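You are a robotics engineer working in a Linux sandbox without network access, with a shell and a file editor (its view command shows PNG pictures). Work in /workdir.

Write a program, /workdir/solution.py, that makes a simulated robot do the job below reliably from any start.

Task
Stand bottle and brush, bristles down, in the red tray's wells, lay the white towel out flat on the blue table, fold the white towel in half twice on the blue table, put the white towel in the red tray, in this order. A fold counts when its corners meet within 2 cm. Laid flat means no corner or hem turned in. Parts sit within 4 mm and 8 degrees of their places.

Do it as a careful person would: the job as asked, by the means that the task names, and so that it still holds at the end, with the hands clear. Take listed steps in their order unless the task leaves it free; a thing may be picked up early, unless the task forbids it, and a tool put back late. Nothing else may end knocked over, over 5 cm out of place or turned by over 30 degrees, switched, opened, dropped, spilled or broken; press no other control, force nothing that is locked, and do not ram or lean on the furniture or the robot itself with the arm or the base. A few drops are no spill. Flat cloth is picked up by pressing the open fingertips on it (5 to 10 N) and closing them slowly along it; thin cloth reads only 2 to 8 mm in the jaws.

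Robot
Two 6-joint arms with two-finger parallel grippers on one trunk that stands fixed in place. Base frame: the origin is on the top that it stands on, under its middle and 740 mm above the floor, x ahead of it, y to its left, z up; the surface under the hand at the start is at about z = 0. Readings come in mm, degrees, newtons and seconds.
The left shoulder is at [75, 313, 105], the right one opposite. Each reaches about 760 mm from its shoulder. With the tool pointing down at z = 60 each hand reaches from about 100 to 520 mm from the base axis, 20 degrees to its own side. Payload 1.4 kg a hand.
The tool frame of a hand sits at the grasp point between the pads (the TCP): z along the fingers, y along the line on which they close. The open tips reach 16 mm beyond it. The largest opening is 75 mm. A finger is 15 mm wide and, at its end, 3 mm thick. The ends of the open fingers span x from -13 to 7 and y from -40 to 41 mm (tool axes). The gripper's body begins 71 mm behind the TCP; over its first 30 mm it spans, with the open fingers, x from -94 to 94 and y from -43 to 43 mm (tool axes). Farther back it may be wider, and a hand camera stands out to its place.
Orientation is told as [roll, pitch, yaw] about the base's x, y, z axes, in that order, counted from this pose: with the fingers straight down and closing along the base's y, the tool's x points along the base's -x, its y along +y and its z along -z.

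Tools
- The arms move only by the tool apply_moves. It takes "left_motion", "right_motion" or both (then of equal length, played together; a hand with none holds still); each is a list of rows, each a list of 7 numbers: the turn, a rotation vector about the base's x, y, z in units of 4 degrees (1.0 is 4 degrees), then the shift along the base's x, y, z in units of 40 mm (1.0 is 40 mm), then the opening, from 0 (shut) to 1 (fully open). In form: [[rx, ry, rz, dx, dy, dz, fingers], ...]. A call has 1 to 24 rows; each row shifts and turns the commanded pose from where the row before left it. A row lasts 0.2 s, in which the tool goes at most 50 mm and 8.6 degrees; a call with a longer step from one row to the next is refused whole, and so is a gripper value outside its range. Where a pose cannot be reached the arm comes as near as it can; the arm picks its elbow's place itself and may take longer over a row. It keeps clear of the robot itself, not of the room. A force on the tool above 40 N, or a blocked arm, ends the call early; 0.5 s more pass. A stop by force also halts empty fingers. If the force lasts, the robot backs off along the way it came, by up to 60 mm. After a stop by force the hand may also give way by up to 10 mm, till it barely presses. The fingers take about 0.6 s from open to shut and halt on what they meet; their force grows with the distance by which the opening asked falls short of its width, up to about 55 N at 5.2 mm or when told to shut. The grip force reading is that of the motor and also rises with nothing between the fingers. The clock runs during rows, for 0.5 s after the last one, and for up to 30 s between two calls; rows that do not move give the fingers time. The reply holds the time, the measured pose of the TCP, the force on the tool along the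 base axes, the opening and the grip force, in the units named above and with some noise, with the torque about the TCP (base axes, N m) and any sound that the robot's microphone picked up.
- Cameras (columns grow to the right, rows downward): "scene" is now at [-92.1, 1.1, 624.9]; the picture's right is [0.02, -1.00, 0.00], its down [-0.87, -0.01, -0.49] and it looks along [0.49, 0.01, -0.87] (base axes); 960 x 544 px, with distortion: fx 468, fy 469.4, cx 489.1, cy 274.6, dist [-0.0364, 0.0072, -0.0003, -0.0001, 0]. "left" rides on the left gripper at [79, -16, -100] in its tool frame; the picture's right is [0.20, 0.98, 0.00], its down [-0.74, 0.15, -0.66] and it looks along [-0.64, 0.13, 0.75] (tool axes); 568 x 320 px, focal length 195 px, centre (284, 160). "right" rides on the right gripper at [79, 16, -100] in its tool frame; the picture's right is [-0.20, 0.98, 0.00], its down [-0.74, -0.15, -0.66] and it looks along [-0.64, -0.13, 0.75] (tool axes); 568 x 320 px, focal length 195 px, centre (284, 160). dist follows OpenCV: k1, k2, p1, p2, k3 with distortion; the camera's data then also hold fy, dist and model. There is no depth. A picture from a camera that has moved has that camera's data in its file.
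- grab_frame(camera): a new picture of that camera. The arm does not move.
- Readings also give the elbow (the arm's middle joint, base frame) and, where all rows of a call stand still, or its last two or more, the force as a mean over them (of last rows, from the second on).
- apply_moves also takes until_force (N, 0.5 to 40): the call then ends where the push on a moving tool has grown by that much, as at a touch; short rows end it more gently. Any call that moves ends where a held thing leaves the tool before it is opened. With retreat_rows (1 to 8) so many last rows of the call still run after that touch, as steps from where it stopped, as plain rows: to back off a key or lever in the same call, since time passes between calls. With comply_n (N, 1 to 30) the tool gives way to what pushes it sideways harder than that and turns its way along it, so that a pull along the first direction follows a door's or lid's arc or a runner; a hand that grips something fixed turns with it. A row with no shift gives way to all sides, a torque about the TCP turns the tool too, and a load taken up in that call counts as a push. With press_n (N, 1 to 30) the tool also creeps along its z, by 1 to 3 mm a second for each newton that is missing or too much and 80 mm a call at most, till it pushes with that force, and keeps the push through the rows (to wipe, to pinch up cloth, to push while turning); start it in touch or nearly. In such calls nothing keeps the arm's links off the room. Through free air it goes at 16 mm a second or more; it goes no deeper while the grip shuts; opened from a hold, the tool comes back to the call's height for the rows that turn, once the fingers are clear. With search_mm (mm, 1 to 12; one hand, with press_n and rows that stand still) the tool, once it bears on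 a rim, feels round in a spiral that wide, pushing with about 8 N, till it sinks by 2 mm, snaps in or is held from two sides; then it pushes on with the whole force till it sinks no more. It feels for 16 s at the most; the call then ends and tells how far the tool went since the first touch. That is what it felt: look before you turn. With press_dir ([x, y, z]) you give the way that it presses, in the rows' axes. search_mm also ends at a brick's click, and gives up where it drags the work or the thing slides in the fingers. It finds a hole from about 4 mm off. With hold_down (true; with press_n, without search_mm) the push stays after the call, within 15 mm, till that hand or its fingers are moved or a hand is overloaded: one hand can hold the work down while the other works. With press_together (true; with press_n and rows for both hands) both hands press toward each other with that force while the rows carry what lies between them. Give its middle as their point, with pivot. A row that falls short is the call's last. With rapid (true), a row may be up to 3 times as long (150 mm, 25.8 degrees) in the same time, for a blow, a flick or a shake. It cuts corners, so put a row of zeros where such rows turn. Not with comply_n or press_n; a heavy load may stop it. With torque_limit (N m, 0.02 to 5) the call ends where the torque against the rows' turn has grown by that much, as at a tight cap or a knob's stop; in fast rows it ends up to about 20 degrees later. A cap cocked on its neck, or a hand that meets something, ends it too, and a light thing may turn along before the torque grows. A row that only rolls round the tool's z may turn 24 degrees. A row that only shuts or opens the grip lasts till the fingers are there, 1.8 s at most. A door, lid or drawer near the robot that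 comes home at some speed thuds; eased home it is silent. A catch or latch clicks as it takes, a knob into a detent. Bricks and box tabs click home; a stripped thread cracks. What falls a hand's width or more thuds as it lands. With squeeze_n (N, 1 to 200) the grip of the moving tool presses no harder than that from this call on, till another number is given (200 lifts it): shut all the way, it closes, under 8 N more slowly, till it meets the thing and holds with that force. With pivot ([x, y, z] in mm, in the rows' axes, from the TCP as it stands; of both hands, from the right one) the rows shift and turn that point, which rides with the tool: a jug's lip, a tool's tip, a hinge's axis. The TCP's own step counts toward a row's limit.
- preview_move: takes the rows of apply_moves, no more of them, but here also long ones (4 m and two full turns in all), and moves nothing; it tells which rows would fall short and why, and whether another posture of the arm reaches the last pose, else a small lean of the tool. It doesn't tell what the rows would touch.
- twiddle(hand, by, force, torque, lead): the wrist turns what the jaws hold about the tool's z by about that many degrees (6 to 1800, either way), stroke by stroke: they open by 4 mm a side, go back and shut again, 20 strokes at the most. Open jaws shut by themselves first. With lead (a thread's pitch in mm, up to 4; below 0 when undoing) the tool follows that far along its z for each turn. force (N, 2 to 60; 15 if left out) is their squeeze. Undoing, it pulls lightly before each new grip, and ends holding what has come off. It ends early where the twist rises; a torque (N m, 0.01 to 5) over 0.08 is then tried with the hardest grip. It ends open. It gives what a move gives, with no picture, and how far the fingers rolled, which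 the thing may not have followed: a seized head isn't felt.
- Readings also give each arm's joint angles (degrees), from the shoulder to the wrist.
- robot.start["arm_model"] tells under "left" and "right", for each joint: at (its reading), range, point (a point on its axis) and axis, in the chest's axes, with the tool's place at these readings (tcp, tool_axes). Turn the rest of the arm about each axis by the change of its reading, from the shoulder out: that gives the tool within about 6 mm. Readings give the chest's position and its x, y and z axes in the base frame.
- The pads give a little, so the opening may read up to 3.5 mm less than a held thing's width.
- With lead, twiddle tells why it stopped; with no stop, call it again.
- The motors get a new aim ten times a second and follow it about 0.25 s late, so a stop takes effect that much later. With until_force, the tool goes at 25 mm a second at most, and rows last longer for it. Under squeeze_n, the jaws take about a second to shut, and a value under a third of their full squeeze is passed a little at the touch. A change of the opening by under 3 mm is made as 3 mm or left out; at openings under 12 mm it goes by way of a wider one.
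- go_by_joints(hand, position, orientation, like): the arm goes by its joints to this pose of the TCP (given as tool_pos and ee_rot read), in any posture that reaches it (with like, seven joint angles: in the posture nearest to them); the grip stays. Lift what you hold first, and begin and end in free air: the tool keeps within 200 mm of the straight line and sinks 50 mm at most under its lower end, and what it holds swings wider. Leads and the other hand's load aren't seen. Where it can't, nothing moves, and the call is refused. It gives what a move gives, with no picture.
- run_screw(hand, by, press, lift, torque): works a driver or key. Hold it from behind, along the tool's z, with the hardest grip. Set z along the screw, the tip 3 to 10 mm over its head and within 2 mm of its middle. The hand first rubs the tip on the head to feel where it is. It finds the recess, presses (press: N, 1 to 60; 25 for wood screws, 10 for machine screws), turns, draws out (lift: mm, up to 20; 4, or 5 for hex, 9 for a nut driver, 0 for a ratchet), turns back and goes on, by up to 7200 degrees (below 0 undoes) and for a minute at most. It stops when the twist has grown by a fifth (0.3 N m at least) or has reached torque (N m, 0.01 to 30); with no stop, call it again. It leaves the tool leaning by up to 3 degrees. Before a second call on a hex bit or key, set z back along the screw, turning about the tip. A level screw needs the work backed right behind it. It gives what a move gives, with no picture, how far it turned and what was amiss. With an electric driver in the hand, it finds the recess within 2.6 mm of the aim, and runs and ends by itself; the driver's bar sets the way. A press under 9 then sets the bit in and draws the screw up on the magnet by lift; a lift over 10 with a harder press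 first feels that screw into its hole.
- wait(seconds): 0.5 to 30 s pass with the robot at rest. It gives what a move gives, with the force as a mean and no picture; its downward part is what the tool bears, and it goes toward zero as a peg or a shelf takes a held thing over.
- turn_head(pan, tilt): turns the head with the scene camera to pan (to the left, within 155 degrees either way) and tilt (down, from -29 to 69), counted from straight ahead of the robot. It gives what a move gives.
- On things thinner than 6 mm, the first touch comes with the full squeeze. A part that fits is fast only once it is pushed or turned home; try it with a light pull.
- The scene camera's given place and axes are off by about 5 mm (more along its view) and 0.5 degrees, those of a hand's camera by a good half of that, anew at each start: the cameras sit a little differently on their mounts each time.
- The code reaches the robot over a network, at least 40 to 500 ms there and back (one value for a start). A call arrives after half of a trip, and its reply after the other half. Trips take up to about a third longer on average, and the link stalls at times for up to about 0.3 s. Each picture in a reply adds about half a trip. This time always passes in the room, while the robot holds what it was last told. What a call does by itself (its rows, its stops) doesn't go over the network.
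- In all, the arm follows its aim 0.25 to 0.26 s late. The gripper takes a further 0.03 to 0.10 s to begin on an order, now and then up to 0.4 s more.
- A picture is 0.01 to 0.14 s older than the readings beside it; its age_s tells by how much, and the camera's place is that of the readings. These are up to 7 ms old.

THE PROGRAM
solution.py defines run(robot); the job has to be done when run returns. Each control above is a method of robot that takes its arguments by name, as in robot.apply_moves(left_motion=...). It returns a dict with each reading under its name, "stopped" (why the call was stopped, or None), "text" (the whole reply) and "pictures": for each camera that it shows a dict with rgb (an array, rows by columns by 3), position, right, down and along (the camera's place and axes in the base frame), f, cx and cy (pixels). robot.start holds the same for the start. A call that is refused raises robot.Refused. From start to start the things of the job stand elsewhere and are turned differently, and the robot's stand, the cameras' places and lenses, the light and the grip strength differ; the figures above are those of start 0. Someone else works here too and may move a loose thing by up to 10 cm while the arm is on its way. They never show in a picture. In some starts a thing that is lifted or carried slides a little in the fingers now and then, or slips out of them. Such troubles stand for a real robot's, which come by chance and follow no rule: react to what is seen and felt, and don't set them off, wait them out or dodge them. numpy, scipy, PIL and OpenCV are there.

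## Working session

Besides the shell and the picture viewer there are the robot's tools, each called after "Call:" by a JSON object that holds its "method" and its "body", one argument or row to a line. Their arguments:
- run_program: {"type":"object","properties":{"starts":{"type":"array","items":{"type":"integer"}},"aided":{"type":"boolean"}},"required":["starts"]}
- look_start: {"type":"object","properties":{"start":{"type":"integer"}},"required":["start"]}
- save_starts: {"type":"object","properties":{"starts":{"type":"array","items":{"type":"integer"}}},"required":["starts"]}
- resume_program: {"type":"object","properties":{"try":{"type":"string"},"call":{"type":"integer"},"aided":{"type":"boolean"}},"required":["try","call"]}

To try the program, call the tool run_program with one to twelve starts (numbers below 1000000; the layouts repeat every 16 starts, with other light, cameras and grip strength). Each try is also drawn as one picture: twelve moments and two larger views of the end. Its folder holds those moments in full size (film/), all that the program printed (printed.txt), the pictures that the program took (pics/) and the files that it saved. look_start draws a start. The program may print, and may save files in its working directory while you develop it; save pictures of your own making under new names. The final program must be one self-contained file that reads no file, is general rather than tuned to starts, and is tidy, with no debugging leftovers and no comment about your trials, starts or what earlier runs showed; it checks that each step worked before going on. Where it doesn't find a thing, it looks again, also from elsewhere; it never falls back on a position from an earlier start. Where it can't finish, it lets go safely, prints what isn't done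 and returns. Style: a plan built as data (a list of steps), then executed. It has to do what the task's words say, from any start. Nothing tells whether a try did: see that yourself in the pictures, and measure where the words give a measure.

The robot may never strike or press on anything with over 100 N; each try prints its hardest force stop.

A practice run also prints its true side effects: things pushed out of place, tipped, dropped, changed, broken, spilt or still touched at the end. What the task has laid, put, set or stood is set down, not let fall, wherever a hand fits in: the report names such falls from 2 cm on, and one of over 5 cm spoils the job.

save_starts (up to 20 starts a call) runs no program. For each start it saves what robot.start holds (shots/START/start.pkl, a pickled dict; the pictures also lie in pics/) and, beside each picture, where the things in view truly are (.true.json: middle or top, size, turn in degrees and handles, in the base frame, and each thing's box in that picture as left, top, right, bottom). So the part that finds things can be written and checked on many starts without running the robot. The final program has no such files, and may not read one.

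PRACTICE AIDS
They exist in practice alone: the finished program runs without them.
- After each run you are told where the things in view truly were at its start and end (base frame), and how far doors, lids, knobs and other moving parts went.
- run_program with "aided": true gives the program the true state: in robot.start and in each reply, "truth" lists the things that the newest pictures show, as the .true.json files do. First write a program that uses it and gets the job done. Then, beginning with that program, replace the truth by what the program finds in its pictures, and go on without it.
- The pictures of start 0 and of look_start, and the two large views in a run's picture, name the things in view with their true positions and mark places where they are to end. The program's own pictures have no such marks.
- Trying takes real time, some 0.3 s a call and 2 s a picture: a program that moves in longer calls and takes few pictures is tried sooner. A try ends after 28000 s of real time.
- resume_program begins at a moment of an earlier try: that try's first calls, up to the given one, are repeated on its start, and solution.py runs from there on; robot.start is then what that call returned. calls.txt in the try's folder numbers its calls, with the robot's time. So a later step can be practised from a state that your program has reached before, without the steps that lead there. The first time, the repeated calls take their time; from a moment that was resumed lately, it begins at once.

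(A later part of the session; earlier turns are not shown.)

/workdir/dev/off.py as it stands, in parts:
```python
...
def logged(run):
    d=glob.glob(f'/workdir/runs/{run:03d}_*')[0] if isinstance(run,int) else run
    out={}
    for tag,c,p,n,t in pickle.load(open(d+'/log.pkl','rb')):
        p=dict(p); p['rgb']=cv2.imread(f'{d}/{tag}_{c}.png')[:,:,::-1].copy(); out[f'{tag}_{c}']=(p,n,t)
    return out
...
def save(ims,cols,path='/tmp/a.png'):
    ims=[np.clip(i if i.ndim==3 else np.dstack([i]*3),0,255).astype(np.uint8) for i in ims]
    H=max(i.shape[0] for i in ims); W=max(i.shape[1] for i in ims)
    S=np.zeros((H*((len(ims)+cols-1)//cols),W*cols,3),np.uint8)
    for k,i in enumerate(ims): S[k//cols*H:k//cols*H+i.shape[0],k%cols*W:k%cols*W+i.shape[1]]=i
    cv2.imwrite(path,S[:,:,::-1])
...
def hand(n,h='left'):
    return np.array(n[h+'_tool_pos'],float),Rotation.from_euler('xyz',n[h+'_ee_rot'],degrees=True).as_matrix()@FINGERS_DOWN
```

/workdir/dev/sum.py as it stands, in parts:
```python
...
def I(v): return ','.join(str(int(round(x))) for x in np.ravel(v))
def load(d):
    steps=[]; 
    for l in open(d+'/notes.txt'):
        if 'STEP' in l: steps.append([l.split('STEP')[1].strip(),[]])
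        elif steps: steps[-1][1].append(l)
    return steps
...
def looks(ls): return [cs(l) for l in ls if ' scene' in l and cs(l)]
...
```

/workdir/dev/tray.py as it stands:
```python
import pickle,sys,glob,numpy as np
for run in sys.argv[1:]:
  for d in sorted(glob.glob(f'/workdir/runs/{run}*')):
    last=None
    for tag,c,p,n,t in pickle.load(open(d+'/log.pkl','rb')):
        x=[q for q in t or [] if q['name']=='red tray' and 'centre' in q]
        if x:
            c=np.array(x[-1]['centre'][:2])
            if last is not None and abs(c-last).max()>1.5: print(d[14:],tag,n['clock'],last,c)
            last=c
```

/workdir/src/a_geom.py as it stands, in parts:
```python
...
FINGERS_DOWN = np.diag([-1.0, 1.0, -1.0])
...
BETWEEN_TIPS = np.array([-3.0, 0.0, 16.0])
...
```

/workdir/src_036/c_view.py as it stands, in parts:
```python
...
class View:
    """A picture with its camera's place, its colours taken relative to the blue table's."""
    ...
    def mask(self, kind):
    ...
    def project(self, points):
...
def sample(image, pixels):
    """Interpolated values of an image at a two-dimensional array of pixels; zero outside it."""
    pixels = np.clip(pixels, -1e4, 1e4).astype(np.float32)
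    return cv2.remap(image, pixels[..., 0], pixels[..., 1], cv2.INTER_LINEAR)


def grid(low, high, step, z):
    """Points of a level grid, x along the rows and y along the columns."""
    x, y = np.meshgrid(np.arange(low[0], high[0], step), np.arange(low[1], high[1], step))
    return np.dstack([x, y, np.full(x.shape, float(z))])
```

```bash
cd /workdir && cat dev/f2.py; python3 dev/f2.py 043; cat dev/seq.py; awk '/STEP fold_across/,0' runs/043_start79/notes.txt | cut -c1-210
```

```text
import sys,re,glob,ast,numpy as np
exec(open('/workdir/dev/sum.py').read().split('run=sys.argv')[0])
def vecs(l): return [np.array([float(x) for x in re.split(r'[ ,]+',m.strip())]) for m in re.findall(r'\[([^][]*)\]',l)]
for run in sys.argv[1:]:
  for d in sorted(glob.glob(f'/workdir/runs/{run}_start*'),key=lambda d:int(d.split('start')[1])):
    for n,ls in load(d):
        if n=='fold_across' and any(' over ' in l for l in ls):
            L=[c[0] for c in looks(ls)]; g=[l.split()[-1] for l in ls if ' grip ' in l]
            a,p,o,e=L[0],L[-3],L[-2],L[-1]
            hs=[vecs(l)[1] for l in ls if 'hand sees' in l]; tw=[l.split()[-2] for l in ls if 'hand sees' in l]
            print(d.split('/')[-1],g,opens(ls,'pinched'),opens(ls,'over'),'eL',I((a[3]-a[2])[:2]),'pinch c2',I(p[2]-a[2]),'c3',I(p[3]-a[3]),'c1',I((p[1]-a[1])[:2]),'| over c1',I((o[1]-a[1])[:2]),'c2',I(o[2]-o[1]),'c3',I(o[3]-o[1]),'| end c1',I((e[1]-o[1])[:2]),'c2',I(e[2]-e[1]),'c3',I(e[3]-e[1]),'tw',*tw)
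            break
043_start64 ['90'] ['4.2'] ['4.2'] eL -2,-16 pinch c2 -22,-378,78 c3 -15,-383,49 c1 3,6 | over c1 1,1 c2 -15,3,37 c3 -8,-8,22 | end c1 0,0 c2 -8,-3,20 c3 -6,-8,9 tw -2 2 2 -2
043_start65 ['90'] ['4.0'] ['4.0'] eL 6,5 pinch c2 -12,-398,67 c3 -15,-391,76 c1 4,8 | over c1 -1,3 c2 -5,-7,22 c3 -2,1,29 | end c1 1,0 c2 -1,-15,2 c3 9,-2,10 tw 2 2 4 0
043_start66 ['90'] ['4.1'] ['4.1'] eL -12,-7 pinch c2 -10,-385,62 c3 -8,-388,56 c1 5,9 | over c1 3,1 c2 -10,5,25 c3 -19,-3,27 | end c1 0,0 c2 -6,2,14 c3 -18,-7,2 tw -2 0 0 -4
043_start67 ['90'] ['4.3'] ['4.3'] eL -5,-12 pinch c2 -24,-394,80 c3 -18,-392,60 c1 4,9 | over c1 -6,1 c2 -10,-1,39 c3 -10,-10,32 | end c1 0,0 c2 -3,-9,19 c3 -7,-14,9 tw 0 -2 -4 -4
043_start69 ['90'] ['5.9'] ['5.7'] eL -10,-4 pinch c2 -19,-374,74 c3 -15,-384,51 c1 3,7 | over c1 1,0 c2 -4,10,36 c3 -10,-1,23 | end c1 0,0 c2 4,7,21 c3 -7,-3,10 tw -6 2 2 -4
043_start71 ['90'] ['3.9'] ['3.9'] eL -14,-3 pinch c2 -19,-373,71 c3 -18,-385,60 c1 3,6 | over c1 2,2 c2 -12,15,28 c3 -23,7,30 | end c1 -1,0 c2 -8,11,19 c3 -23,-3,10 tw -6 0 2 -6
043_start72 ['90'] ['4.2'] ['4.2'] eL -1,-5 pinch c2 -14,-360,69 c3 -14,-375,65 c1 2,8 | over c1 0,-3 c2 -6,16,28 c3 -6,1,34 | end c1 0,0 c2 -2,12,20 c3 -2,-8,10 tw -8 -6 -6 -8
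043_start73 ['90'] ['3.9'] ['3.9'] eL -7,-7 pinch c2 -1,-384,78 c3 3,-397,63 c1 4,8 | over c1 0,6 c2 -8,7,39 c3 -10,-10,27 | end c1 0,0 c2 2,-1,19 c3 -7,-14,9 tw 0 0 0 0
043_start75 ['90'] ['4.2'] ['4.2'] eL -9,10 pinch c2 -8,-387,57 c3 -32,-363,76 c1 2,10 | over c1 -4,4 c2 2,0,14 c3 -28,32,36 | end c1 0,0 c2 6,-1,5 c3 0,8,13 tw -2 -2 -2 -2
043_start76 ['90'] ['6.2'] ['6.0'] eL -4,-11 pinch c2 -19,-383,71 c3 -14,-388,53 c1 5,9 | over c1 5,8 c2 -17,1,31 c3 -16,-11,23 | end c1 0,0 c2 -9,-2,20 c3 -14,-12,8 tw -2 2 2 -2
043_start78 ['90'] ['4.2'] ['4.0'] eL -2,-10 pinch c2 -25,-385,45 c3 -27,-392,35 c1 2,8 | over c1 1,-1 c2 -10,9,18 c3 -15,-9,13 | end c1 0,0 c2 -6,7,18 c3 -6,-9,8 tw -4 4 2 -4
043_start79 ['90'] ['3.9'] ['3.9'] eL -3,-15 pinch c2 -22,-384,44 c3 -25,-391,20 c1 1,7 | over c1 4,7 c2 -23,4,29 c3 -22,-4,10 | end c1 0,0 c2 -20,0,16 c3 -20,-3,10 tw -4 -2 -4 -6
# seq.py run start step [which looks]: contact sheet of the looks in a step
exec(open('dev/off.py').read())
exec(open('/workdir/dev/f2.py').read().split('for run in')[0])
def sheet(run,s,step,pick,k=-1):
    d=f'/workdir/runs/{run}_start{s}'; LG=logged(d)
    ls=[l for n,l in load(d) if n==step][k]; tags=[l.split()[2]+'_'+l.split()[3] for l in ls if ' look ' in l]; ims=[]
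    for cam,i in pick:
        tag=[t for t in tags if cam in t][i]; p,n,t=LG[tag]
        if cam=='scene':
            v=View(p); y0=find_table(v)[0,1]
            g=grid([130,y0-30],[590,y0+510],1.25,6).transpose(1,0,2)[::-1,::-1]
            im=np.dstack([sample(v.rgb[...,j],v.project(g)) for j in range(3)])
        else: im=cv2.resize(p['rgb'][30:276,140:428],(432,368))
        im=np.ascontiguousarray(im); cv2.putText(im,f'{s} {tag}',(5,20),0,.6,(255,255,0),2); ims.append(im)
    return ims
if __name__=='__main__' and len(sys.argv)>1:
    ims=[]
    for spec in sys.argv[3:]:
        s,step,picks=spec.split(':')[:3]; k=int(spec.split(':')[3]) if spec.count(':')>2 else -1
        ims+=sheet(sys.argv[1],s,step,[({'s':'scene','l':'left','r':'right'}[q[0]],int(q[1:])) for q in picks.split(',')],k)
    save(ims,int(sys.argv[2]))
 280.6 STEP fold_across
 280.6 look 041 scene  [[315, -342, 16], [325, -343, 3], [335, 77, 5], [332, 62, 16]] top 18.0 open 0.55
 289.5 look 042 right  [[315, -342, 16], [325, -343, 3], [335, 77, 5], [332, 62, 16]] top 18.0 open 0.55
 289.5 hand sees right [ 203.5 -345.2    0. ] [-11.    0.8   0. ] -4 0.87
 296.6 look 043 right  [[315, -342, 16], [325, -343, 3], [335, 77, 5], [332, 62, 16]] top 18.0 open 0.55
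 296.6 hand sees right [207.8  82.9   0. ] [-9.3 20.3  0. ] -2 0.97
 300.7 look 044 scene  [[315, -342, 16], [325, -343, 3], [335, 77, 5], [332, 62, 16]] top 18.0 open 0.55
 300.7 still there 0.0
 300.7 look 045 right  [[315, -342, 16], [325, -343, 3], [335, 77, 5], [332, 62, 16]] top 18.0 open 0.55
 300.7 hand sees right [268.   98.9   0. ] [ 5.7 -4.4  0. ] -4 0.98
 309.7 pressed R [261.3, 92.3, 24.6] [-8.4, -18.8, -4.7] F[1.3, 4.1, 5.2] o42.1 g0.0 
 315.0 pinched R [258.4, 74.9, 34.0] [-7.8, -19.1, -5.0] F[-1.4, -2.4, 0.4] o3.9 g52.2 
 315.0 held [ -1.7 -23.5  20. ]
 315.0 look 046 scene  [[316, -335, 16], [326, -335, 3], [326, 78, 17], [327, 65, 26]] top 29.0 open 0.53
 315.0 grip 90
 323.5 short R [258.9, -323.3, 75.1] [38.6, 6.7, -8.5] F[0.7, 0.3, 0.3] o3.9 g52.4 
 323.5 look 047 scene  [[316, -335, 16], [326, -336, 3], [313, -307, 49], [307, -329, 36]] top 88.0 open 0.28
 323.5 look 048 right  [[316, -335, 16], [326, -336, 3], [313, -307, 49], [307, -329, 36]] top 88.0 open 0.28
 323.5 hand sees right [ 206.3 -340.7    0. ] [4.8 7.5 0. ] -6 0.85
 325.9 over R [254.2, -343.6, 38.7] [39.7, 7.1, -9.3] F[0.5, 0.8, 1.0] o3.9 g52.0 
 325.9 tips [ 257.3 -333.7   26.1] [ 261.4 -338.7    0. ]
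 325.9 look 049 right  [[319, -336, 14], [329, -336, 4], [306, -332, 33], [307, -340, 14]] top 53.0 open 0.27
 325.9 look 050 scene  [[319, -336, 14], [329, -336, 4], [306, -332, 33], [307, -340, 14]] top 53.0 open 0.27
 335.2 look 051 scene  [[320, -336, 13], [329, -336, 4], [309, -336, 20], [309, -339, 14]] top 47.0 open 0.27
 335.2 size [195.9 210.6] [169.  143.9]
 335.2 STEP stow_towel
 335.2 look 052 scene  [[320, -336, 13], [329, -336, 4], [309, -336, 20], [309, -339, 14]] top 47.0 open 0.27
 346.6 look 053 scene  [[320, -336, 13], [329, -336, 4], [309, -336, 20], [309, -339, 14]] top 47.0 open 0.27
 346.6 still there 0.0
 357.4 under L [266.1, -146.6, 39.2] [-63.4, 0.5, -3.1] F[-0.7, 3.1, 0.8] o54.1 g0.0 
 362.8 crease L [266.9, -147.4, 45.8] [-62.7, 0.9, -2.9] F[1.2, 0.4, -1.8] o8.6 g38.2 
 373.0 look 054 scene  [[343, 160, 15], [353, 166, 7], [337, 164, 23], [330, 156, 18]] top 58.0 open 0.26
 373.0 more 18.0
 374.9 stowed L [263.4, 355.2, 45.1] [9.9, 0.1, -0.2] F[0.5, -0.2, 0.5] o8.3 g36.1 
 374.9 look 055 scene  [[343, 182, 15], [354, 189, 7], [338, 187, 23], [330, 179, 18]] top 56.0 open 0.26
 382.8 look 056 scene  [[343, 182, 15], [354, 189, 7], [338, 187, 23], [330, 179, 18]] top 56.0 open 0.28
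 382.8 in tray [ -75.7 -132.2    5. ] [ 91.6 100.8   5. ]
 382.8 STEP end
 382.8 look 057 scene  [[343, 182, 15], [354, 189, 7], [338, 187, 23], [330, 179, 18]] top 56.0 open 0.28
```

```bash
cd /workdir && python3 dev/seq.py 043 4 79:fold_across:r-2,r-1,s-2,s-1 71:fold_across:r-2,r-1,s-2,s-1:0 69:fold_across:r-2,r-1,s-2,s-1
```

```text
(no output)
```

View /tmp/a.png

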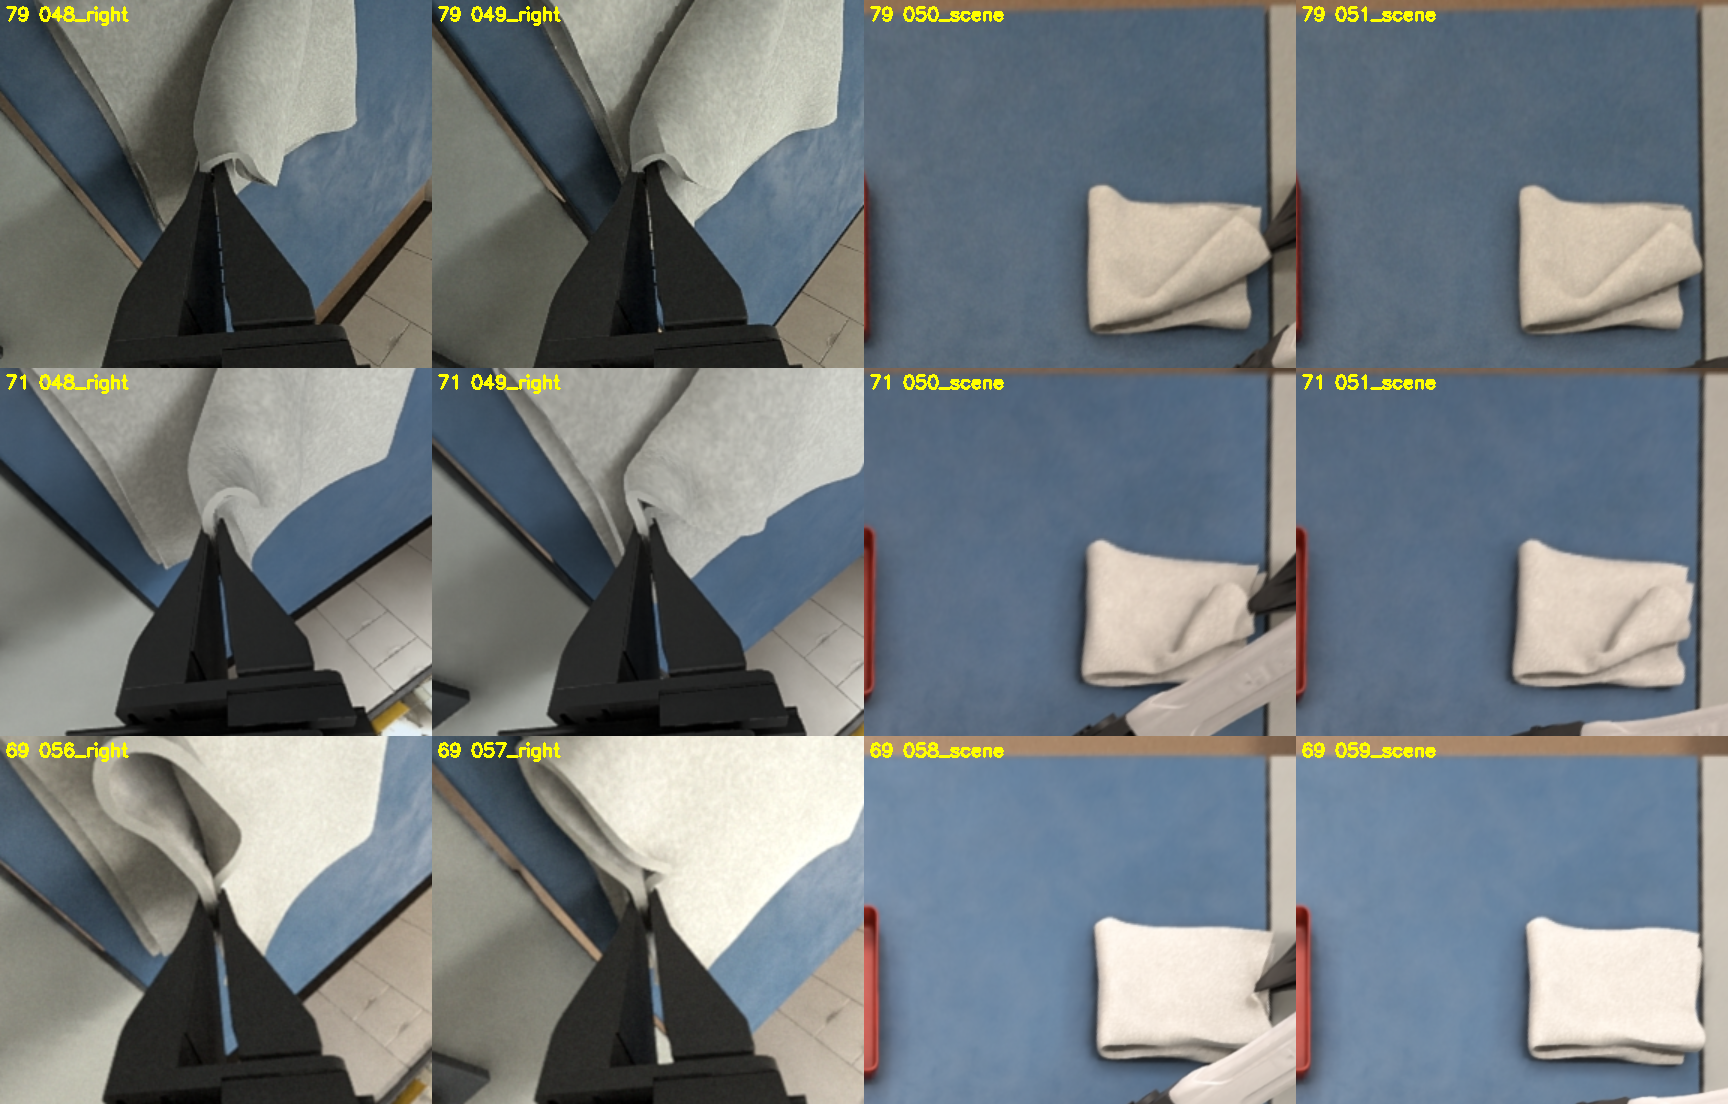

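```bash
cd /workdir && cat > dev/f2pic.py <<'EOF'
exec(open('dev/off.py').read())
exec(open('/workdir/dev/f2.py').read().split('for run in')[0])
ims=[]
step=sys.argv[2]; idx=int(sys.argv[3])
for run in sys.argv[4:]:
  for d in sorted(glob.glob(f'/workdir/runs/{run}_start*'),key=lambda d:int(d.split('start')[1])):
    LG=logged(d); st=[l for n,l in load(d) if n==step]
    if not st: continue
    tags=[l.split()[2]+'_scene' for l in st[0] if ' look ' in l and ' scene' in l]
    p,n,t=LG[tags[idx]]; v=View(p); c=looks(st[0])[idx][0]; m=c.mean(0)
    g=grid([165,m[1]-40],[385,m[1]+250],1.35,10).transpose(1,0,2)[::-1,::-1]
    im=np.dstack([sample(v.rgb[...,j],v.project(g)) for j in range(3)]); im=np.ascontiguousarray(np.clip((im/np.percentile(im,90))**2*230,0,255))
    cv2.putText(im,d.split('/')[-1].replace('start',''),(3,14),0,.5,(255,255,0),1); ims.append(im)
h=min(i.shape[0] for i in ims); w=min(i.shape[1] for i in ims)
save([i[:h,:w] for i in ims],int(sys.argv[1]))
EOF
python3 dev/f2pic.py 6 fold_across -1 043 036; python3 dev/f2.py 036 | cut -c1-30,60-
```

```text
036_start50 ['90'] ['5.4'] ['593,62 c3 -13,-392,51 c1 3,8 | over c1 2,2 c2 -11,1,23 c3 -18,-6,21 | end c1 0,0 c2 -9,-1,16 c3 -16,-6,6 tw -2 2 2 0
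036_start51 ['90'] ['5.1'] ['5390,68 c3 -22,-387,47 c1 5,7 | over c1 -2,-4 c2 -9,1,32 c3 -14,-8,25 | end c1 0,1 c2 -6,-2,18 c3 -12,-10,9 tw -4 -2 -2 -4
036_start52 ['90'] ['4.0'] ['4383,73 c3 -22,-386,48 c1 4,8 | over c1 2,0 c2 -15,5,36 c3 -13,-7,25 | end c1 0,0 c2 -8,-3,19 c3 -10,-8,7 tw -4 2 0 -2
036_start53 ['90'] ['4.0'] ['4383,64 c3 -10,-388,60 c1 4,9 | over c1 4,5 c2 -15,5,37 c3 -26,-5,28 | end c1 0,0 c2 -8,-4,18 c3 -27,-16,7 tw -2 2 0 2
036_start55 ['90'] ['4.2'] ['478,79 c3 -21,-390,58 c1 2,7 | over c1 -6,0 c2 -19,12,42 c3 -11,-7,30 | end c1 0,1 c2 -2,-4,20 c3 -4,-13,5 tw -2 2 0 0
036_start56 ['90'] ['3.8'] ['473,67 c3 -25,-384,49 c1 3,7 | over c1 -2,-7 c2 -16,17,34 c3 -16,2,25 | end c1 0,0 c2 -10,11,19 c3 -13,-2,11 tw -10 -6 -8 -10
036_start57 ['90'] ['3.9'] ['388,60 c3 -11,-397,50 c1 3,8 | over c1 4,5 c2 -17,1,31 c3 -11,-16,19 | end c1 0,0 c2 -13,-6,22 c3 -9,-18,5 tw 0 0 0 0
036_start59 ['90'] ['3.8'] ['362,73 c3 -36,-371,60 c1 3,13 | over c1 3,11 c2 -15,12,41 c3 -17,-2,41 | end c1 0,1 c2 -5,-2,19 c3 -7,-22,2 tw -8 -2 -2 -8
036_start62 ['90'] ['4.0'] ['485,66 c3 -24,-393,45 c1 3,7 | over c1 -1,-1 c2 -7,2,26 c3 -2,-8,20 | end c1 0,0 c2 -1,0,18 c3 1,-9,11 tw -2 2 2 -2
036_start63 ['90'] ['3.9'] ['3394,60 c3 -10,-396,45 c1 2,8 | over c1 2,7 c2 -14,-3,31 c3 -16,-11,19 | end c1 0,0 c2 -12,-8,16 c3 -15,-12,9 tw -2 0 -2 -4
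```

View /tmp/a.png

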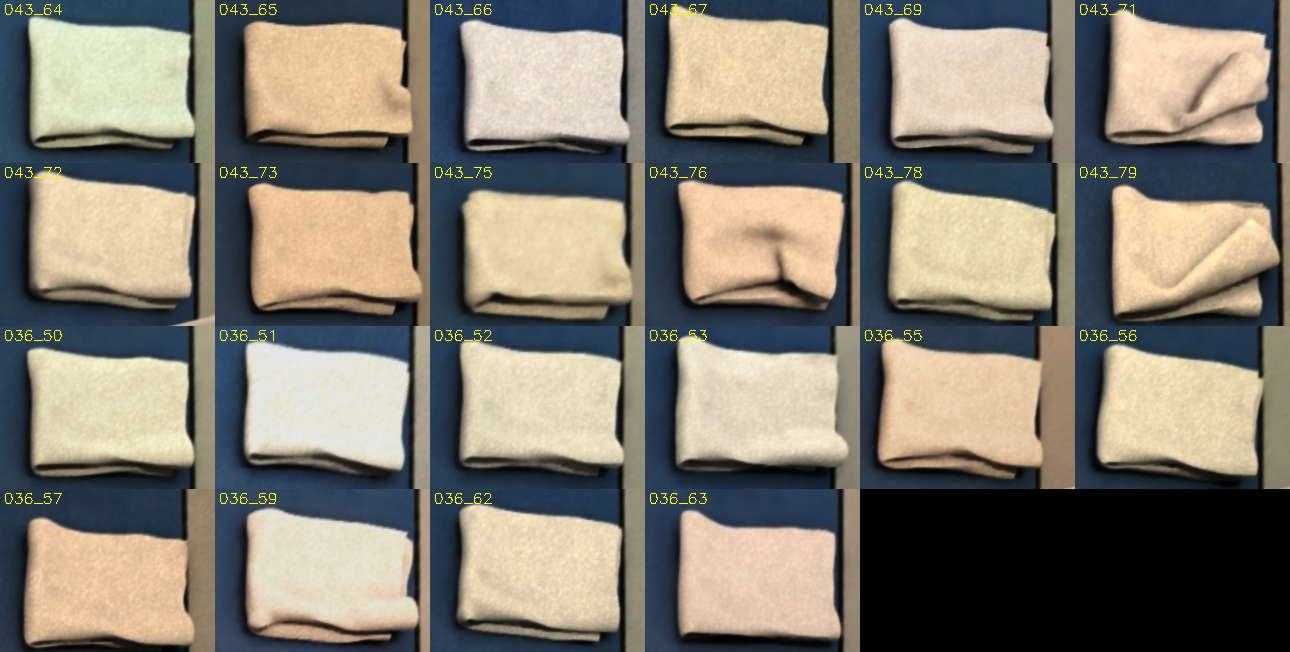

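```bash
cd /workdir && python3 dev/f2.py 029 030 031 032 033 034 035 | awk '{o=$1" "$2" "$3; for(i=1;i<=NF;i++) if($i=="eL") o=o" eL "$(i+1); else if($i=="end") o=o" c2 "$(i+4)" c3 "$(i+6); print o}' | sort -k2,2 | tr -d "[]'" ; cat > dev/f2hand.py <<'EOF'
exec(open('dev/off.py').read())
exec(open('/workdir/dev/f2.py').read().split('for run in')[0])
ims=[]
step=sys.argv[2]; cam,idx=sys.argv[3].split(':'); idx=int(idx)
for run in sys.argv[4:]:
  for d in sorted(glob.glob(f'/workdir/runs/{run}_start*'),key=lambda d:int(d.split('start')[1])):
    LG=logged(d); st=[l for n,l in load(d) if n==step]
    if not st: continue
    tags=[l.split()[2]+'_'+cam for l in st[0] if ' look ' in l and ' '+cam in l]
    p,n,t=LG[tags[idx]]; im=p['rgb'][0:200,170:400].astype(np.float32)
    im=np.ascontiguousarray(np.clip((im/np.percentile(im,95))**1.5*240,0,255))
    cv2.putText(im,d.split('/')[-1].replace('start',''),(3,194),0,.5,(255,255,0),1); ims.append(im)
save(ims,int(sys.argv[1]))
EOF
python3 dev/f2hand.py 6 fold_across right:-2 043 036
```

```text
029_start1 22 5.7 eL -8,-9 c2 -4,0,16 c3 -14,-7,6
029_start15 22 5.7 eL -1,-10 c2 -5,0,18 c3 -3,-6,9
029_start6 22 3.8 eL 1,-7 c2 -15,5,20 c3 -15,-5,11
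029_start8 22 4.1 eL -16,-5 c2 22,6,17 c3 -1,-2,16
029_start9 22 4.2 eL -14,1 c2 28,15,13 c3 7,-5,7
029_start0 40 6.1 eL -1,-5 c2 -19,-6,21 c3 -19,-24,3
029_start11 40 6.3 eL -8,-17 c2 -19,-15,18 c3 -16,-8,9
029_start14 40 3.9 eL -1,-6 c2 4,8,19 c3 3,-5,6
029_start4 40 4.2 eL 7,4 c2 2,-13,4 c3 13,-3,17
030_start0 70 4.4 eL -25,14 c2 23,10,1 c3 2,9,19
030_start11 70 4.0 eL 5,-7 c2 -9,16,22 c3 -3,2,11
030_start15 70 3.8 eL -1,-8 c2 -17,20,16 c3 -20,13,11
030_start2 70 4.3 eL -9,-4 c2 3,15,17 c3 0,-3,8
030_start3 70 5.6 eL -1,-13 c2 -14,2,18 c3 -9,-2,12
030_start5 70 5.1 eL -6,-5 c2 -5,18,22 c3 -9,6,12
030_start7 70 3.6 eL -9,1 c2 1,18,18 c3 -16,-4,8
030_start8 70 4.3 eL 1,-8 c2 8,21,22 c3 3,8,14
030_start9 70 4.6 eL -1,-7 c2 11,14,19 c3 8,6,11
031_start16 70 4.2 eL -2,-9 c2 -1,9,18 c3 0,-3,11
031_start17 70 4.2 eL -12,-9 c2 -8,-3,17 c3 -13,-18,8
031_start19 70 6.2 eL -14,-10 c2 -4,0,16 c3 -18,-7,9
031_start20 70 3.9 eL 2,9 c2 13,8,4 c3 20,18,5
031_start21 70 4.0 eL -7,-7 c2 -7,10,19 c3 -6,1,11
031_start22 70 7.3 eL -2,8 c2 11,9,4 c3 10,12,10
031_start23 70 6.4 eL -1,-9 c2 -1,15,22 c3 -3,1,11
031_start24 70 4.3 eL -9,-7 c2 1,24,20 c3 -9,5,11
031_start25 70 3.8 eL 1,-14 c2 9,19,18 c3 15,15,10
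031_start30 70 4.1 eL -3,-12 c2 5,28,19 c3 3,22,12
031_start31 70 3.7 eL -1,-7 c2 -7,16,19 c3 -4,15,12
```

View /tmp/a.png

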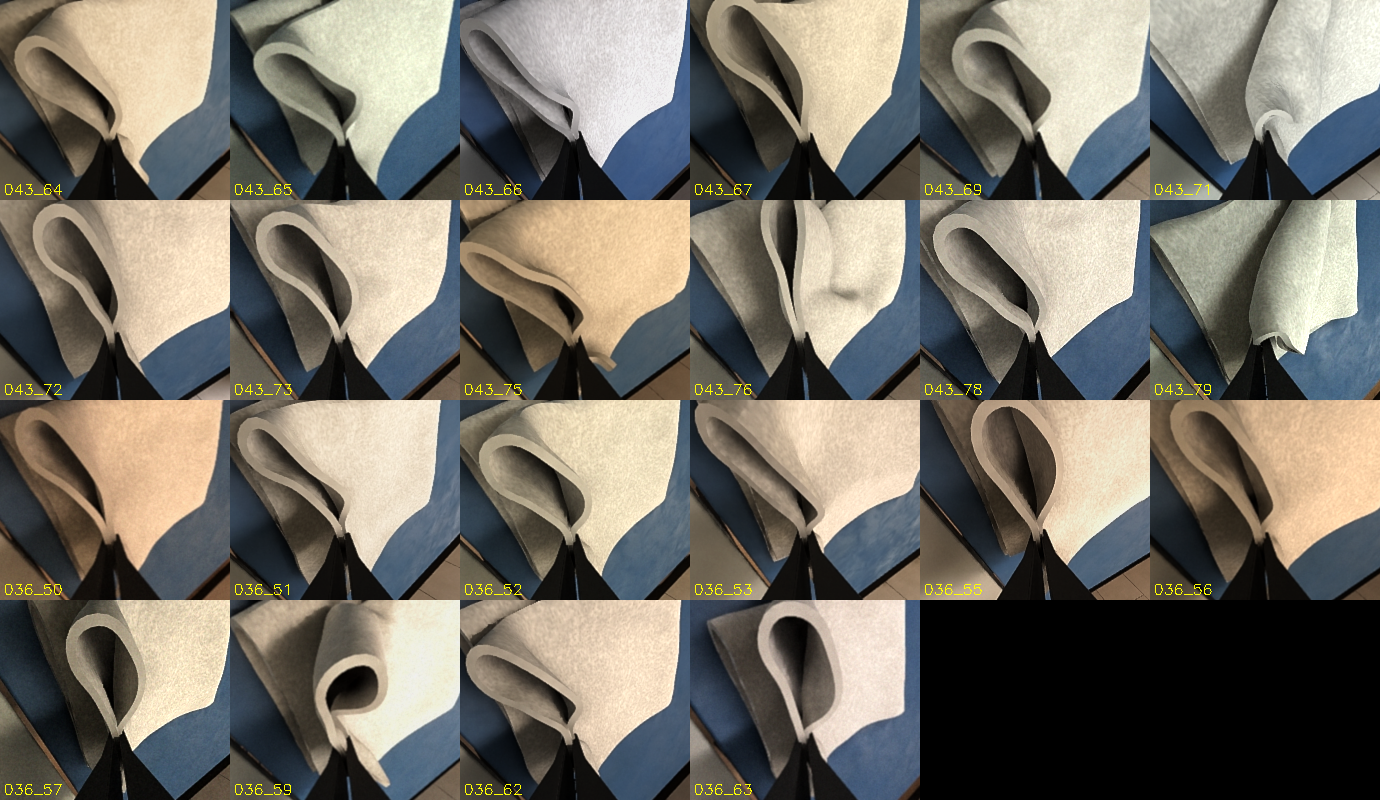

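```bash
cd /workdir && for s in 65 66 73; do awk '/STEP stow/,0' runs/043_start$s/notes.txt | grep -E "look|crease|more" | cut -c1-130 | sed -n '2,7p'; done; python3 dev/tray.py 043
```

```text
 461.1 look 064 scene  [[333, -438, 3], [329, -438, 9], [328, -453, 11], [338, -440, 19]] top 38.0 open 0.27
 478.5 crease L [279.2, -246.0, 53.5] [-62.3, 1.2, -0.2] F[-0.1, 0.9, -1.6] o8.8 g57.8 
 489.0 look 065 scene  [[325, 66, 8], [319, 65, 13], [323, 65, 20], [337, 81, 21]] top 57.0 open 0.24
 489.0 more 0.0
 490.4 look 066 scene  [[325, 66, 8], [319, 65, 13], [323, 65, 20], [337, 81, 21]] top 54.0 open 0.24
 498.5 look 067 scene  [[325, 66, 8], [319, 65, 13], [323, 65, 21], [337, 81, 21]] top 43.0 open 0.27
 339.3 look 055 scene  [[329, -439, 11], [333, -444, 5], [327, -442, 19], [315, -451, 7]] top 35.0 open 0.28
 360.0 crease L [259.0, -251.2, 34.7] [-62.2, 1.0, 3.0] F[0.9, 0.7, 0.3] o8.8 g14.0 
 370.2 look 056 scene  [[322, 47, 15], [328, 42, 8], [333, 63, 18], [309, 45, 18]] top 50.0 open 0.26
 370.2 more 16.0
 371.6 look 057 scene  [[322, 58, 15], [328, 53, 8], [333, 75, 18], [310, 57, 18]] top 45.0 open 0.27
 379.6 look 058 scene  [[322, 58, 15], [328, 53, 8], [333, 75, 18], [310, 57, 18]] top 45.0 open 0.28
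 369.0 look 053 scene  [[333, -439, 8], [339, -435, 3], [341, -436, 22], [332, -449, 12]] top 34.0 open 0.28
 386.6 crease L [273.6, -247.8, 28.9] [-62.7, 0.7, -3.1] F[1.5, -2.0, -1.3] o6.9 g50.2 
 397.2 look 054 scene  [[339, 52, 13], [344, 57, 7], [353, 65, 24], [340, 50, 18]] top 52.0 open 0.26
 397.2 more 20.0
 399.0 look 055 scene  [[338, 60, 13], [344, 65, 7], [352, 73, 24], [339, 58, 18]] top 47.0 open 0.26
 407.6 look 056 scene  [[338, 61, 13], [344, 65, 7], [352, 73, 24], [340, 58, 18]] top 45.0 open 0.28
```

View /tmp/a.png

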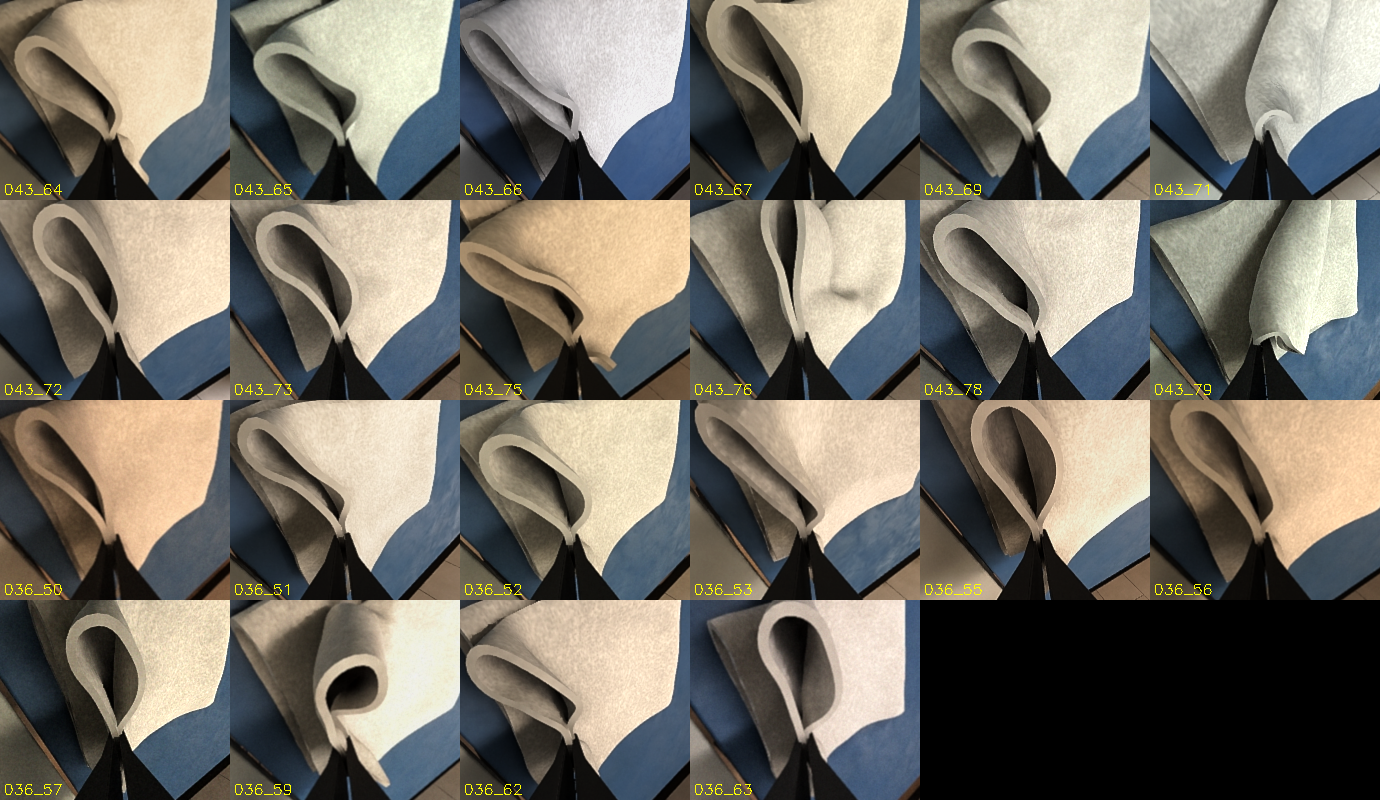

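```bash
cd /workdir && cat dev/off.py; cat > dev/low.py <<'EOF'
exec(open('dev/off.py').read())
exec(open('/workdir/dev/f2.py').read().split('for run in')[0])
rows=[];ims=[]
for run in sys.argv[1:]:
  for d in sorted(glob.glob(f'/workdir/runs/{run}_start*'),key=lambda d:int(d.split('start')[1])):
    LG=logged(d); st=[l for n,l in load(d) if n=='fold_across']
    if not st or not any(' over ' in l for l in st[0]): continue
    tags=[l.split()[2]+'_right' for l in st[0] if ' look ' in l and ' right' in l]
    p,n,t=LG[tags[-1]]; v=View(p)
    R=Rotation.from_euler("xyz",n["right_ee_rot"],degrees=True).as_matrix()@FINGERS_DOWN
    tips=np.array(n['right_tool_pos'])+R@BETWEEN_TIPS
    g=grid(tips+[-75,-50,0],tips+[100,40,0],0.7,8).transpose(1,0,2)[::-1,::-1]
    im=np.dstack([sample(v.rgb[...,j],v.project(g)) for j in range(3)]); im=np.ascontiguousarray(np.clip(im*1.3,0,255))
    c=looks(st[0])[-1][0]; e=c-c[1]
    cv2.line(im,(57,0),(57,250),(255,0,0),1); cv2.line(im,(0,143),(130,143),(255,0,0),1)
    cv2.putText(im,d[-2:]+' '+I(e[2,:2]),(3,14),0,.45,(255,255,0),1);cv2.putText(im,I(e[3,:2])+' '+I(e[0,:2]),(3,30),0,.45,(255,255,0),1); ims.append(im[:249,:128])
save(ims,11)
EOF
python3 dev/low.py 043 036
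```

```text
import sys,pickle,json,glob,os
NOTE=print
for f in sorted(os.path.basename(x)[:-3] for x in glob.glob('/workdir/src/[a-y]_*.py')):
    if os.path.exists(f'/workdir/src/{f}.py'): exec(open(f'/workdir/src/{f}.py').read())
np.set_printoptions(suppress=True, precision=1, linewidth=200)
def logged(run):
    d=glob.glob(f'/workdir/runs/{run:03d}_*')[0] if isinstance(run,int) else run
    out={}
    for tag,c,p,n,t in pickle.load(open(d+'/log.pkl','rb')):
        p=dict(p); p['rgb']=cv2.imread(f'{d}/{tag}_{c}.png')[:,:,::-1].copy(); out[f'{tag}_{c}']=(p,n,t)
    return out
def shot(s):
    d=pickle.load(open(f'/workdir/shots/{s}/start.pkl','rb'))
    return d,json.load(open(f'/workdir/shots/{s}/pics/000_scene.true.json'))['things']
def save(ims,cols,path='/tmp/a.png'):
    ims=[np.clip(i if i.ndim==3 else np.dstack([i]*3),0,255).astype(np.uint8) for i in ims]
    H=max(i.shape[0] for i in ims); W=max(i.shape[1] for i in ims)
    S=np.zeros((H*((len(ims)+cols-1)//cols),W*cols,3),np.uint8)
    for k,i in enumerate(ims): S[k//cols*H:k//cols*H+i.shape[0],k%cols*W:k%cols*W+i.shape[1]]=i
    cv2.imwrite(path,S[:,:,::-1])
def overlay(view,items,box=None,k=2):
    im=cv2.resize(view.rgb,None,fx=k,fy=k,interpolation=cv2.INTER_CUBIC).copy()
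    for shape,p,R in items:
        for q in (view.project(shape.edges(view,p,R)[0])+.5)*k-.5:
            if abs(q).max()<1e4: im[int(np.clip(round(q[1]),0,im.shape[0]-1)),int(np.clip(round(q[0]),0,im.shape[1]-1))]=(255,255,0)
    return im if box is None else im[box[1]*k:box[3]*k,box[0]*k:box[2]*k]
def tru(t,n):
    x=[q for q in t if n in q['name']]
    return x[-1] if x else None
def hand(n,h='left'):
    return np.array(n[h+'_tool_pos'],float),Rotation.from_euler('xyz',n[h+'_ee_rot'],degrees=True).as_matrix()@FINGERS_DOWN
```

View /tmp/a.png

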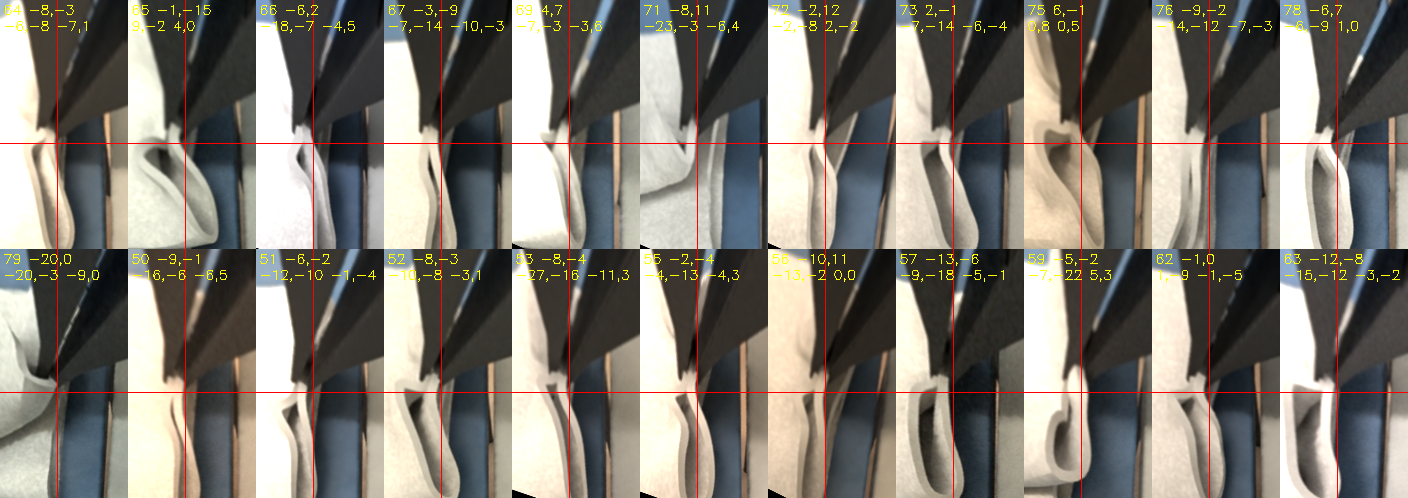

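```bash
cd /workdir && cat > dev/low2.py <<'EOF'
exec(open('dev/off.py').read())
exec(open('/workdir/dev/f2.py').read().split('for run in')[0])
rows=[]
for run in sys.argv[1:]:
  for d in sorted(glob.glob(f'/workdir/runs/{run}_start*'),key=lambda d:int(d.split('start')[1])):
    LG=logged(d); st=[l for n,l in load(d) if n=='fold_across']
    if not st or not any(' over ' in l for l in st[0]): continue
    tags=[l.split()[2]+'_right' for l in st[0] if ' look ' in l and ' right' in l]
    p,n,t=LG[tags[-1]]; v=View(p); P,R=hand(n,'right'); tips=P+R@BETWEEN_TIPS
    g=grid(tips+[-14,-45,0],tips+[-2,25,0],0.5,8)
    blue=sample(v.mask('table')*(1-v.mask('white')),v.project(g))>0.5
    col=blue.mean(1)>0.5
    e=g[col,0,1].max()-tips[1] if col.any() else np.nan
    c=looks(st[0])[-1][0]; q=c-c[1]
    if q[2,2]<q[3,2]: q=(c-c[0])[[1,0,3,2]]
    tw=[float(l.split()[-2]) for l in st[0] if 'hand sees' in l]
    rows.append([e,tw[0],tw[-1],q[2,1],q[3,1],q[0,1],q[2,0],q[3,0],q[0,0]]); print(d[-2:],np.array(rows[-1]),end=' ; ')
a=np.array(rows); a=a[~np.isnan(a[:,0])]; print()
for name,y in (('c2y',a[:,3]),('c3y',a[:,4]),('mean',(a[:,3]+a[:,4]-a[:,5])/2)):
  for cols in ([],[0],[2],[0,2]):
    X=np.c_[a[:,cols],np.ones(len(a))]; c=np.linalg.lstsq(X,y,rcond=None)[0]; print(name,cols,np.round(c,2).tolist(),round(np.std(X@c-y),1))
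EOF
python3 dev/low2.py 043 036
```

```text
64 [nan -2. -2. -3. -8.  1. -8. -6. -7.] ; 65 [ nan   2.   0.  -2. -15.   0.   5.  -5.  -4.] ; 66 [ nan  -2.  -4.   2.  -7.   5.  -6. -18.  -4.] ; 67 [ nan   0.  -4.  -9. -14.  -3.  -3.  -7. -10.] ; 69 [nan -6. -4.  7. -3.  6.  4. -7. -3.] ; 71 [-20.  -6.  -6.  11.  -3.   4.  -8. -23.  -6.] ; 72 [-24.  -8.  -8.  12.  -8.  -2.  -2.  -2.   2.] ; 73 [-28.   0.   0.  -1. -14.  -4.   2.  -7.  -6.] ; 75 [-26.  -2.  -2.   3.  -6.  -5.   0.   6.   0.] ; 76 [-25.  -2.  -2.  -2. -12.  -3.  -9. -14.  -7.] ; 78 [-28.  -4.  -4.   7.  -9.   0.  -6.  -6.   1.] ; 79 [-23.  -4.  -6.   0.  -3.   0. -20. -20.  -9.] ; 50 [-28.  -2.   0.  -1.  -6.   5.  -9. -16.  -6.] ; 51 [ nan  -4.  -4.  -2. -10.  -4.  -6. -12.  -1.] ; 52 [-26.  -4.  -2.  -3.  -8.   1.  -8. -10.  -3.] ; 53 [ nan  -2.   2.  -4. -16.   3.  -8. -27. -11.] ; 55 [ nan  -2.   0.  -4. -13.   3.  -2.  -4.  -4.] ; 56 [ nan -10. -10.  11.  -2.   0. -10. -13.   0.] ; 57 [ nan   0.   0.  -6. -18.  -1. -13.  -9.  -5.] ; 59 [ nan  -8.  -8.  -2. -22.   3.  -5.  -7.   5.] ; 62 [nan -2. -2.  0. -9. -5. -1.  1. -1.] ; 63 [-28.  -2.  -4.  -8. -12.  -2. -12. -15.  -3.] ; 
c2y [] [1.8] 6.1
c2y [0] [1.52, 40.74] 4.9
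c2y [2] [-1.44, -3.1] 4.9
c2y [0, 2] [0.87, -0.91, 20.84] 4.6
c3y [] [-8.1] 3.6
c3y [0] [1.05, 18.72] 2.6
c3y [2] [-0.61, -10.18] 3.2
c3y [0, 2] [1.1, 0.06, 20.13] 2.6
mean [] [-2.85] 3.9
mean [0] [1.08, 24.85] 2.9
mean [2] [-0.98, -6.17] 3.0
mean [0, 2] [0.68, -0.56, 12.61] 2.7
```

```bash
cd /workdir && cat > dev/low3.py <<'EOF'
exec(open('dev/off.py').read())
exec(open('/workdir/dev/f2.py').read().split('for run in')[0])
np.set_printoptions(precision=2)
for d in ['043_start64','043_start69','043_start72','036_start55','036_start57']:
    d='/workdir/runs/'+d
    LG=logged(d); st=[l for n,l in load(d) if n=='fold_across']
    tags=[l.split()[2]+'_right' for l in st[0] if ' look ' in l and ' right' in l]
    p,n,t=LG[tags[-1]]; v=View(p); P,R=hand(n,'right'); tips=P+R@BETWEEN_TIPS
    g=grid(tips+[-14,-36,0],tips+[-2,10,0],2,8)
    print(d[-2:],'r-b',I(100*sample(v.red-v.blue,v.project(g)).mean(1)),'\n   light',I(10*sample(v.light,v.project(g)).mean(1)))
EOF
python3 dev/low3.py
```

```text
64 r-b 59,44,8,2,8,12,14,14,12,10,8,8,8,8,10,35,46,50,50,44,44,43,43 
   light -4,-13,-12,-10,-10,-10,-11,-11,-12,-13,-13,-14,-14,-15,-17,-14,-9,-9,-6,1,2,3,3
69 r-b 61,67,63,22,3,5,7,8,8,5,5,1,9,38,46,48,47,45,42,41,41,41,41 
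   light -6,0,-1,-10,-10,-10,-11,-11,-11,-12,-13,-14,-15,-8,-7,-7,-7,-4,1,2,2,1,1
72 r-b -1,0,1,1,2,2,1,0,-1,-3,-1,20,39,47,49,50,49,48,47,46,47,49,49 
   light -7,-8,-8,-8,-8,-9,-9,-9,-10,-10,-11,-7,-2,-2,-3,-4,-4,-1,2,4,3,0,-2
55 r-b 51,65,69,52,6,10,10,12,11,10,9,10,10,12,11,15,39,46,43,42,43,45,47 
   light -9,-2,0,-10,-12,-11,-12,-13,-13,-14,-14,-15,-15,-16,-16,-17,-11,-3,2,3,1,-3,-7
57 r-b 47,47,63,68,34,9,10,12,9,7,7,7,7,8,7,5,8,13,10,56,47,48,47 
   light -5,-6,-5,-6,-18,-16,-13,-13,-14,-14,-15,-16,-16,-17,-17,-18,-18,-18,-20,-13,2,2,2
```

```bash
cd /workdir && sed -i "s|blue=sample(v.mask('table')\*(1-v.mask('white')),v.project(g))>0.5|blue=sample(v.red-v.blue,v.project(g))<0.25|; s|tips+\[-2,25,0\]|tips+[-4,8,0]|; s|; print(d\[-2:\],np.array(rows\[-1\]),end=' ; ')|; print(d[-2:],I(np.array(rows[-1])[[0,3,4]]),end=' ; ')|" dev/low2.py && python3 dev/low2.py 043 036
```

```text
64 -7,-3,-8 ; 65 -7,-2,-15 ; 66 -12,2,-7 ; 67 -6,-9,-14 ; 69 -11,7,-3 ; 71 -20,11,-3 ; 72 -14,12,-8 ; 73 -6,-1,-14 ; 75 -12,3,-6 ; 76 -6,-2,-12 ; 78 -10,7,-9 ; 79 -8,0,-3 ; 50 -10,-1,-6 ; 51 -5,-2,-10 ; 52 -8,-3,-8 ; 53 -3,-4,-16 ; 55 -6,-4,-13 ; 56 -14,11,-2 ; 57 0,-6,-18 ; 59 -6,-2,-22 ; 62 -4,0,-9 ; 63 -2,-8,-12 ; 
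c2y [] [0.27] 5.8
c2y [0] [-1.09, -8.34] 3.1
c2y [2] [-1.13, -3.32] 4.7
c2y [0, 2] [-0.97, -0.36, -8.48] 2.9
c3y [] [-9.91] 5.2
c3y [0] [-0.8, -16.22] 3.7
c3y [2] [-0.63, -11.9] 4.8
c3y [0, 2] [-0.81, 0.02, -16.21] 3.7
mean [] [-4.86] 4.9
mean [0] [-0.82, -11.35] 3.2
mean [2] [-0.86, -7.61] 4.2
mean [0, 2] [-0.72, -0.29, -11.47] 3.1
```

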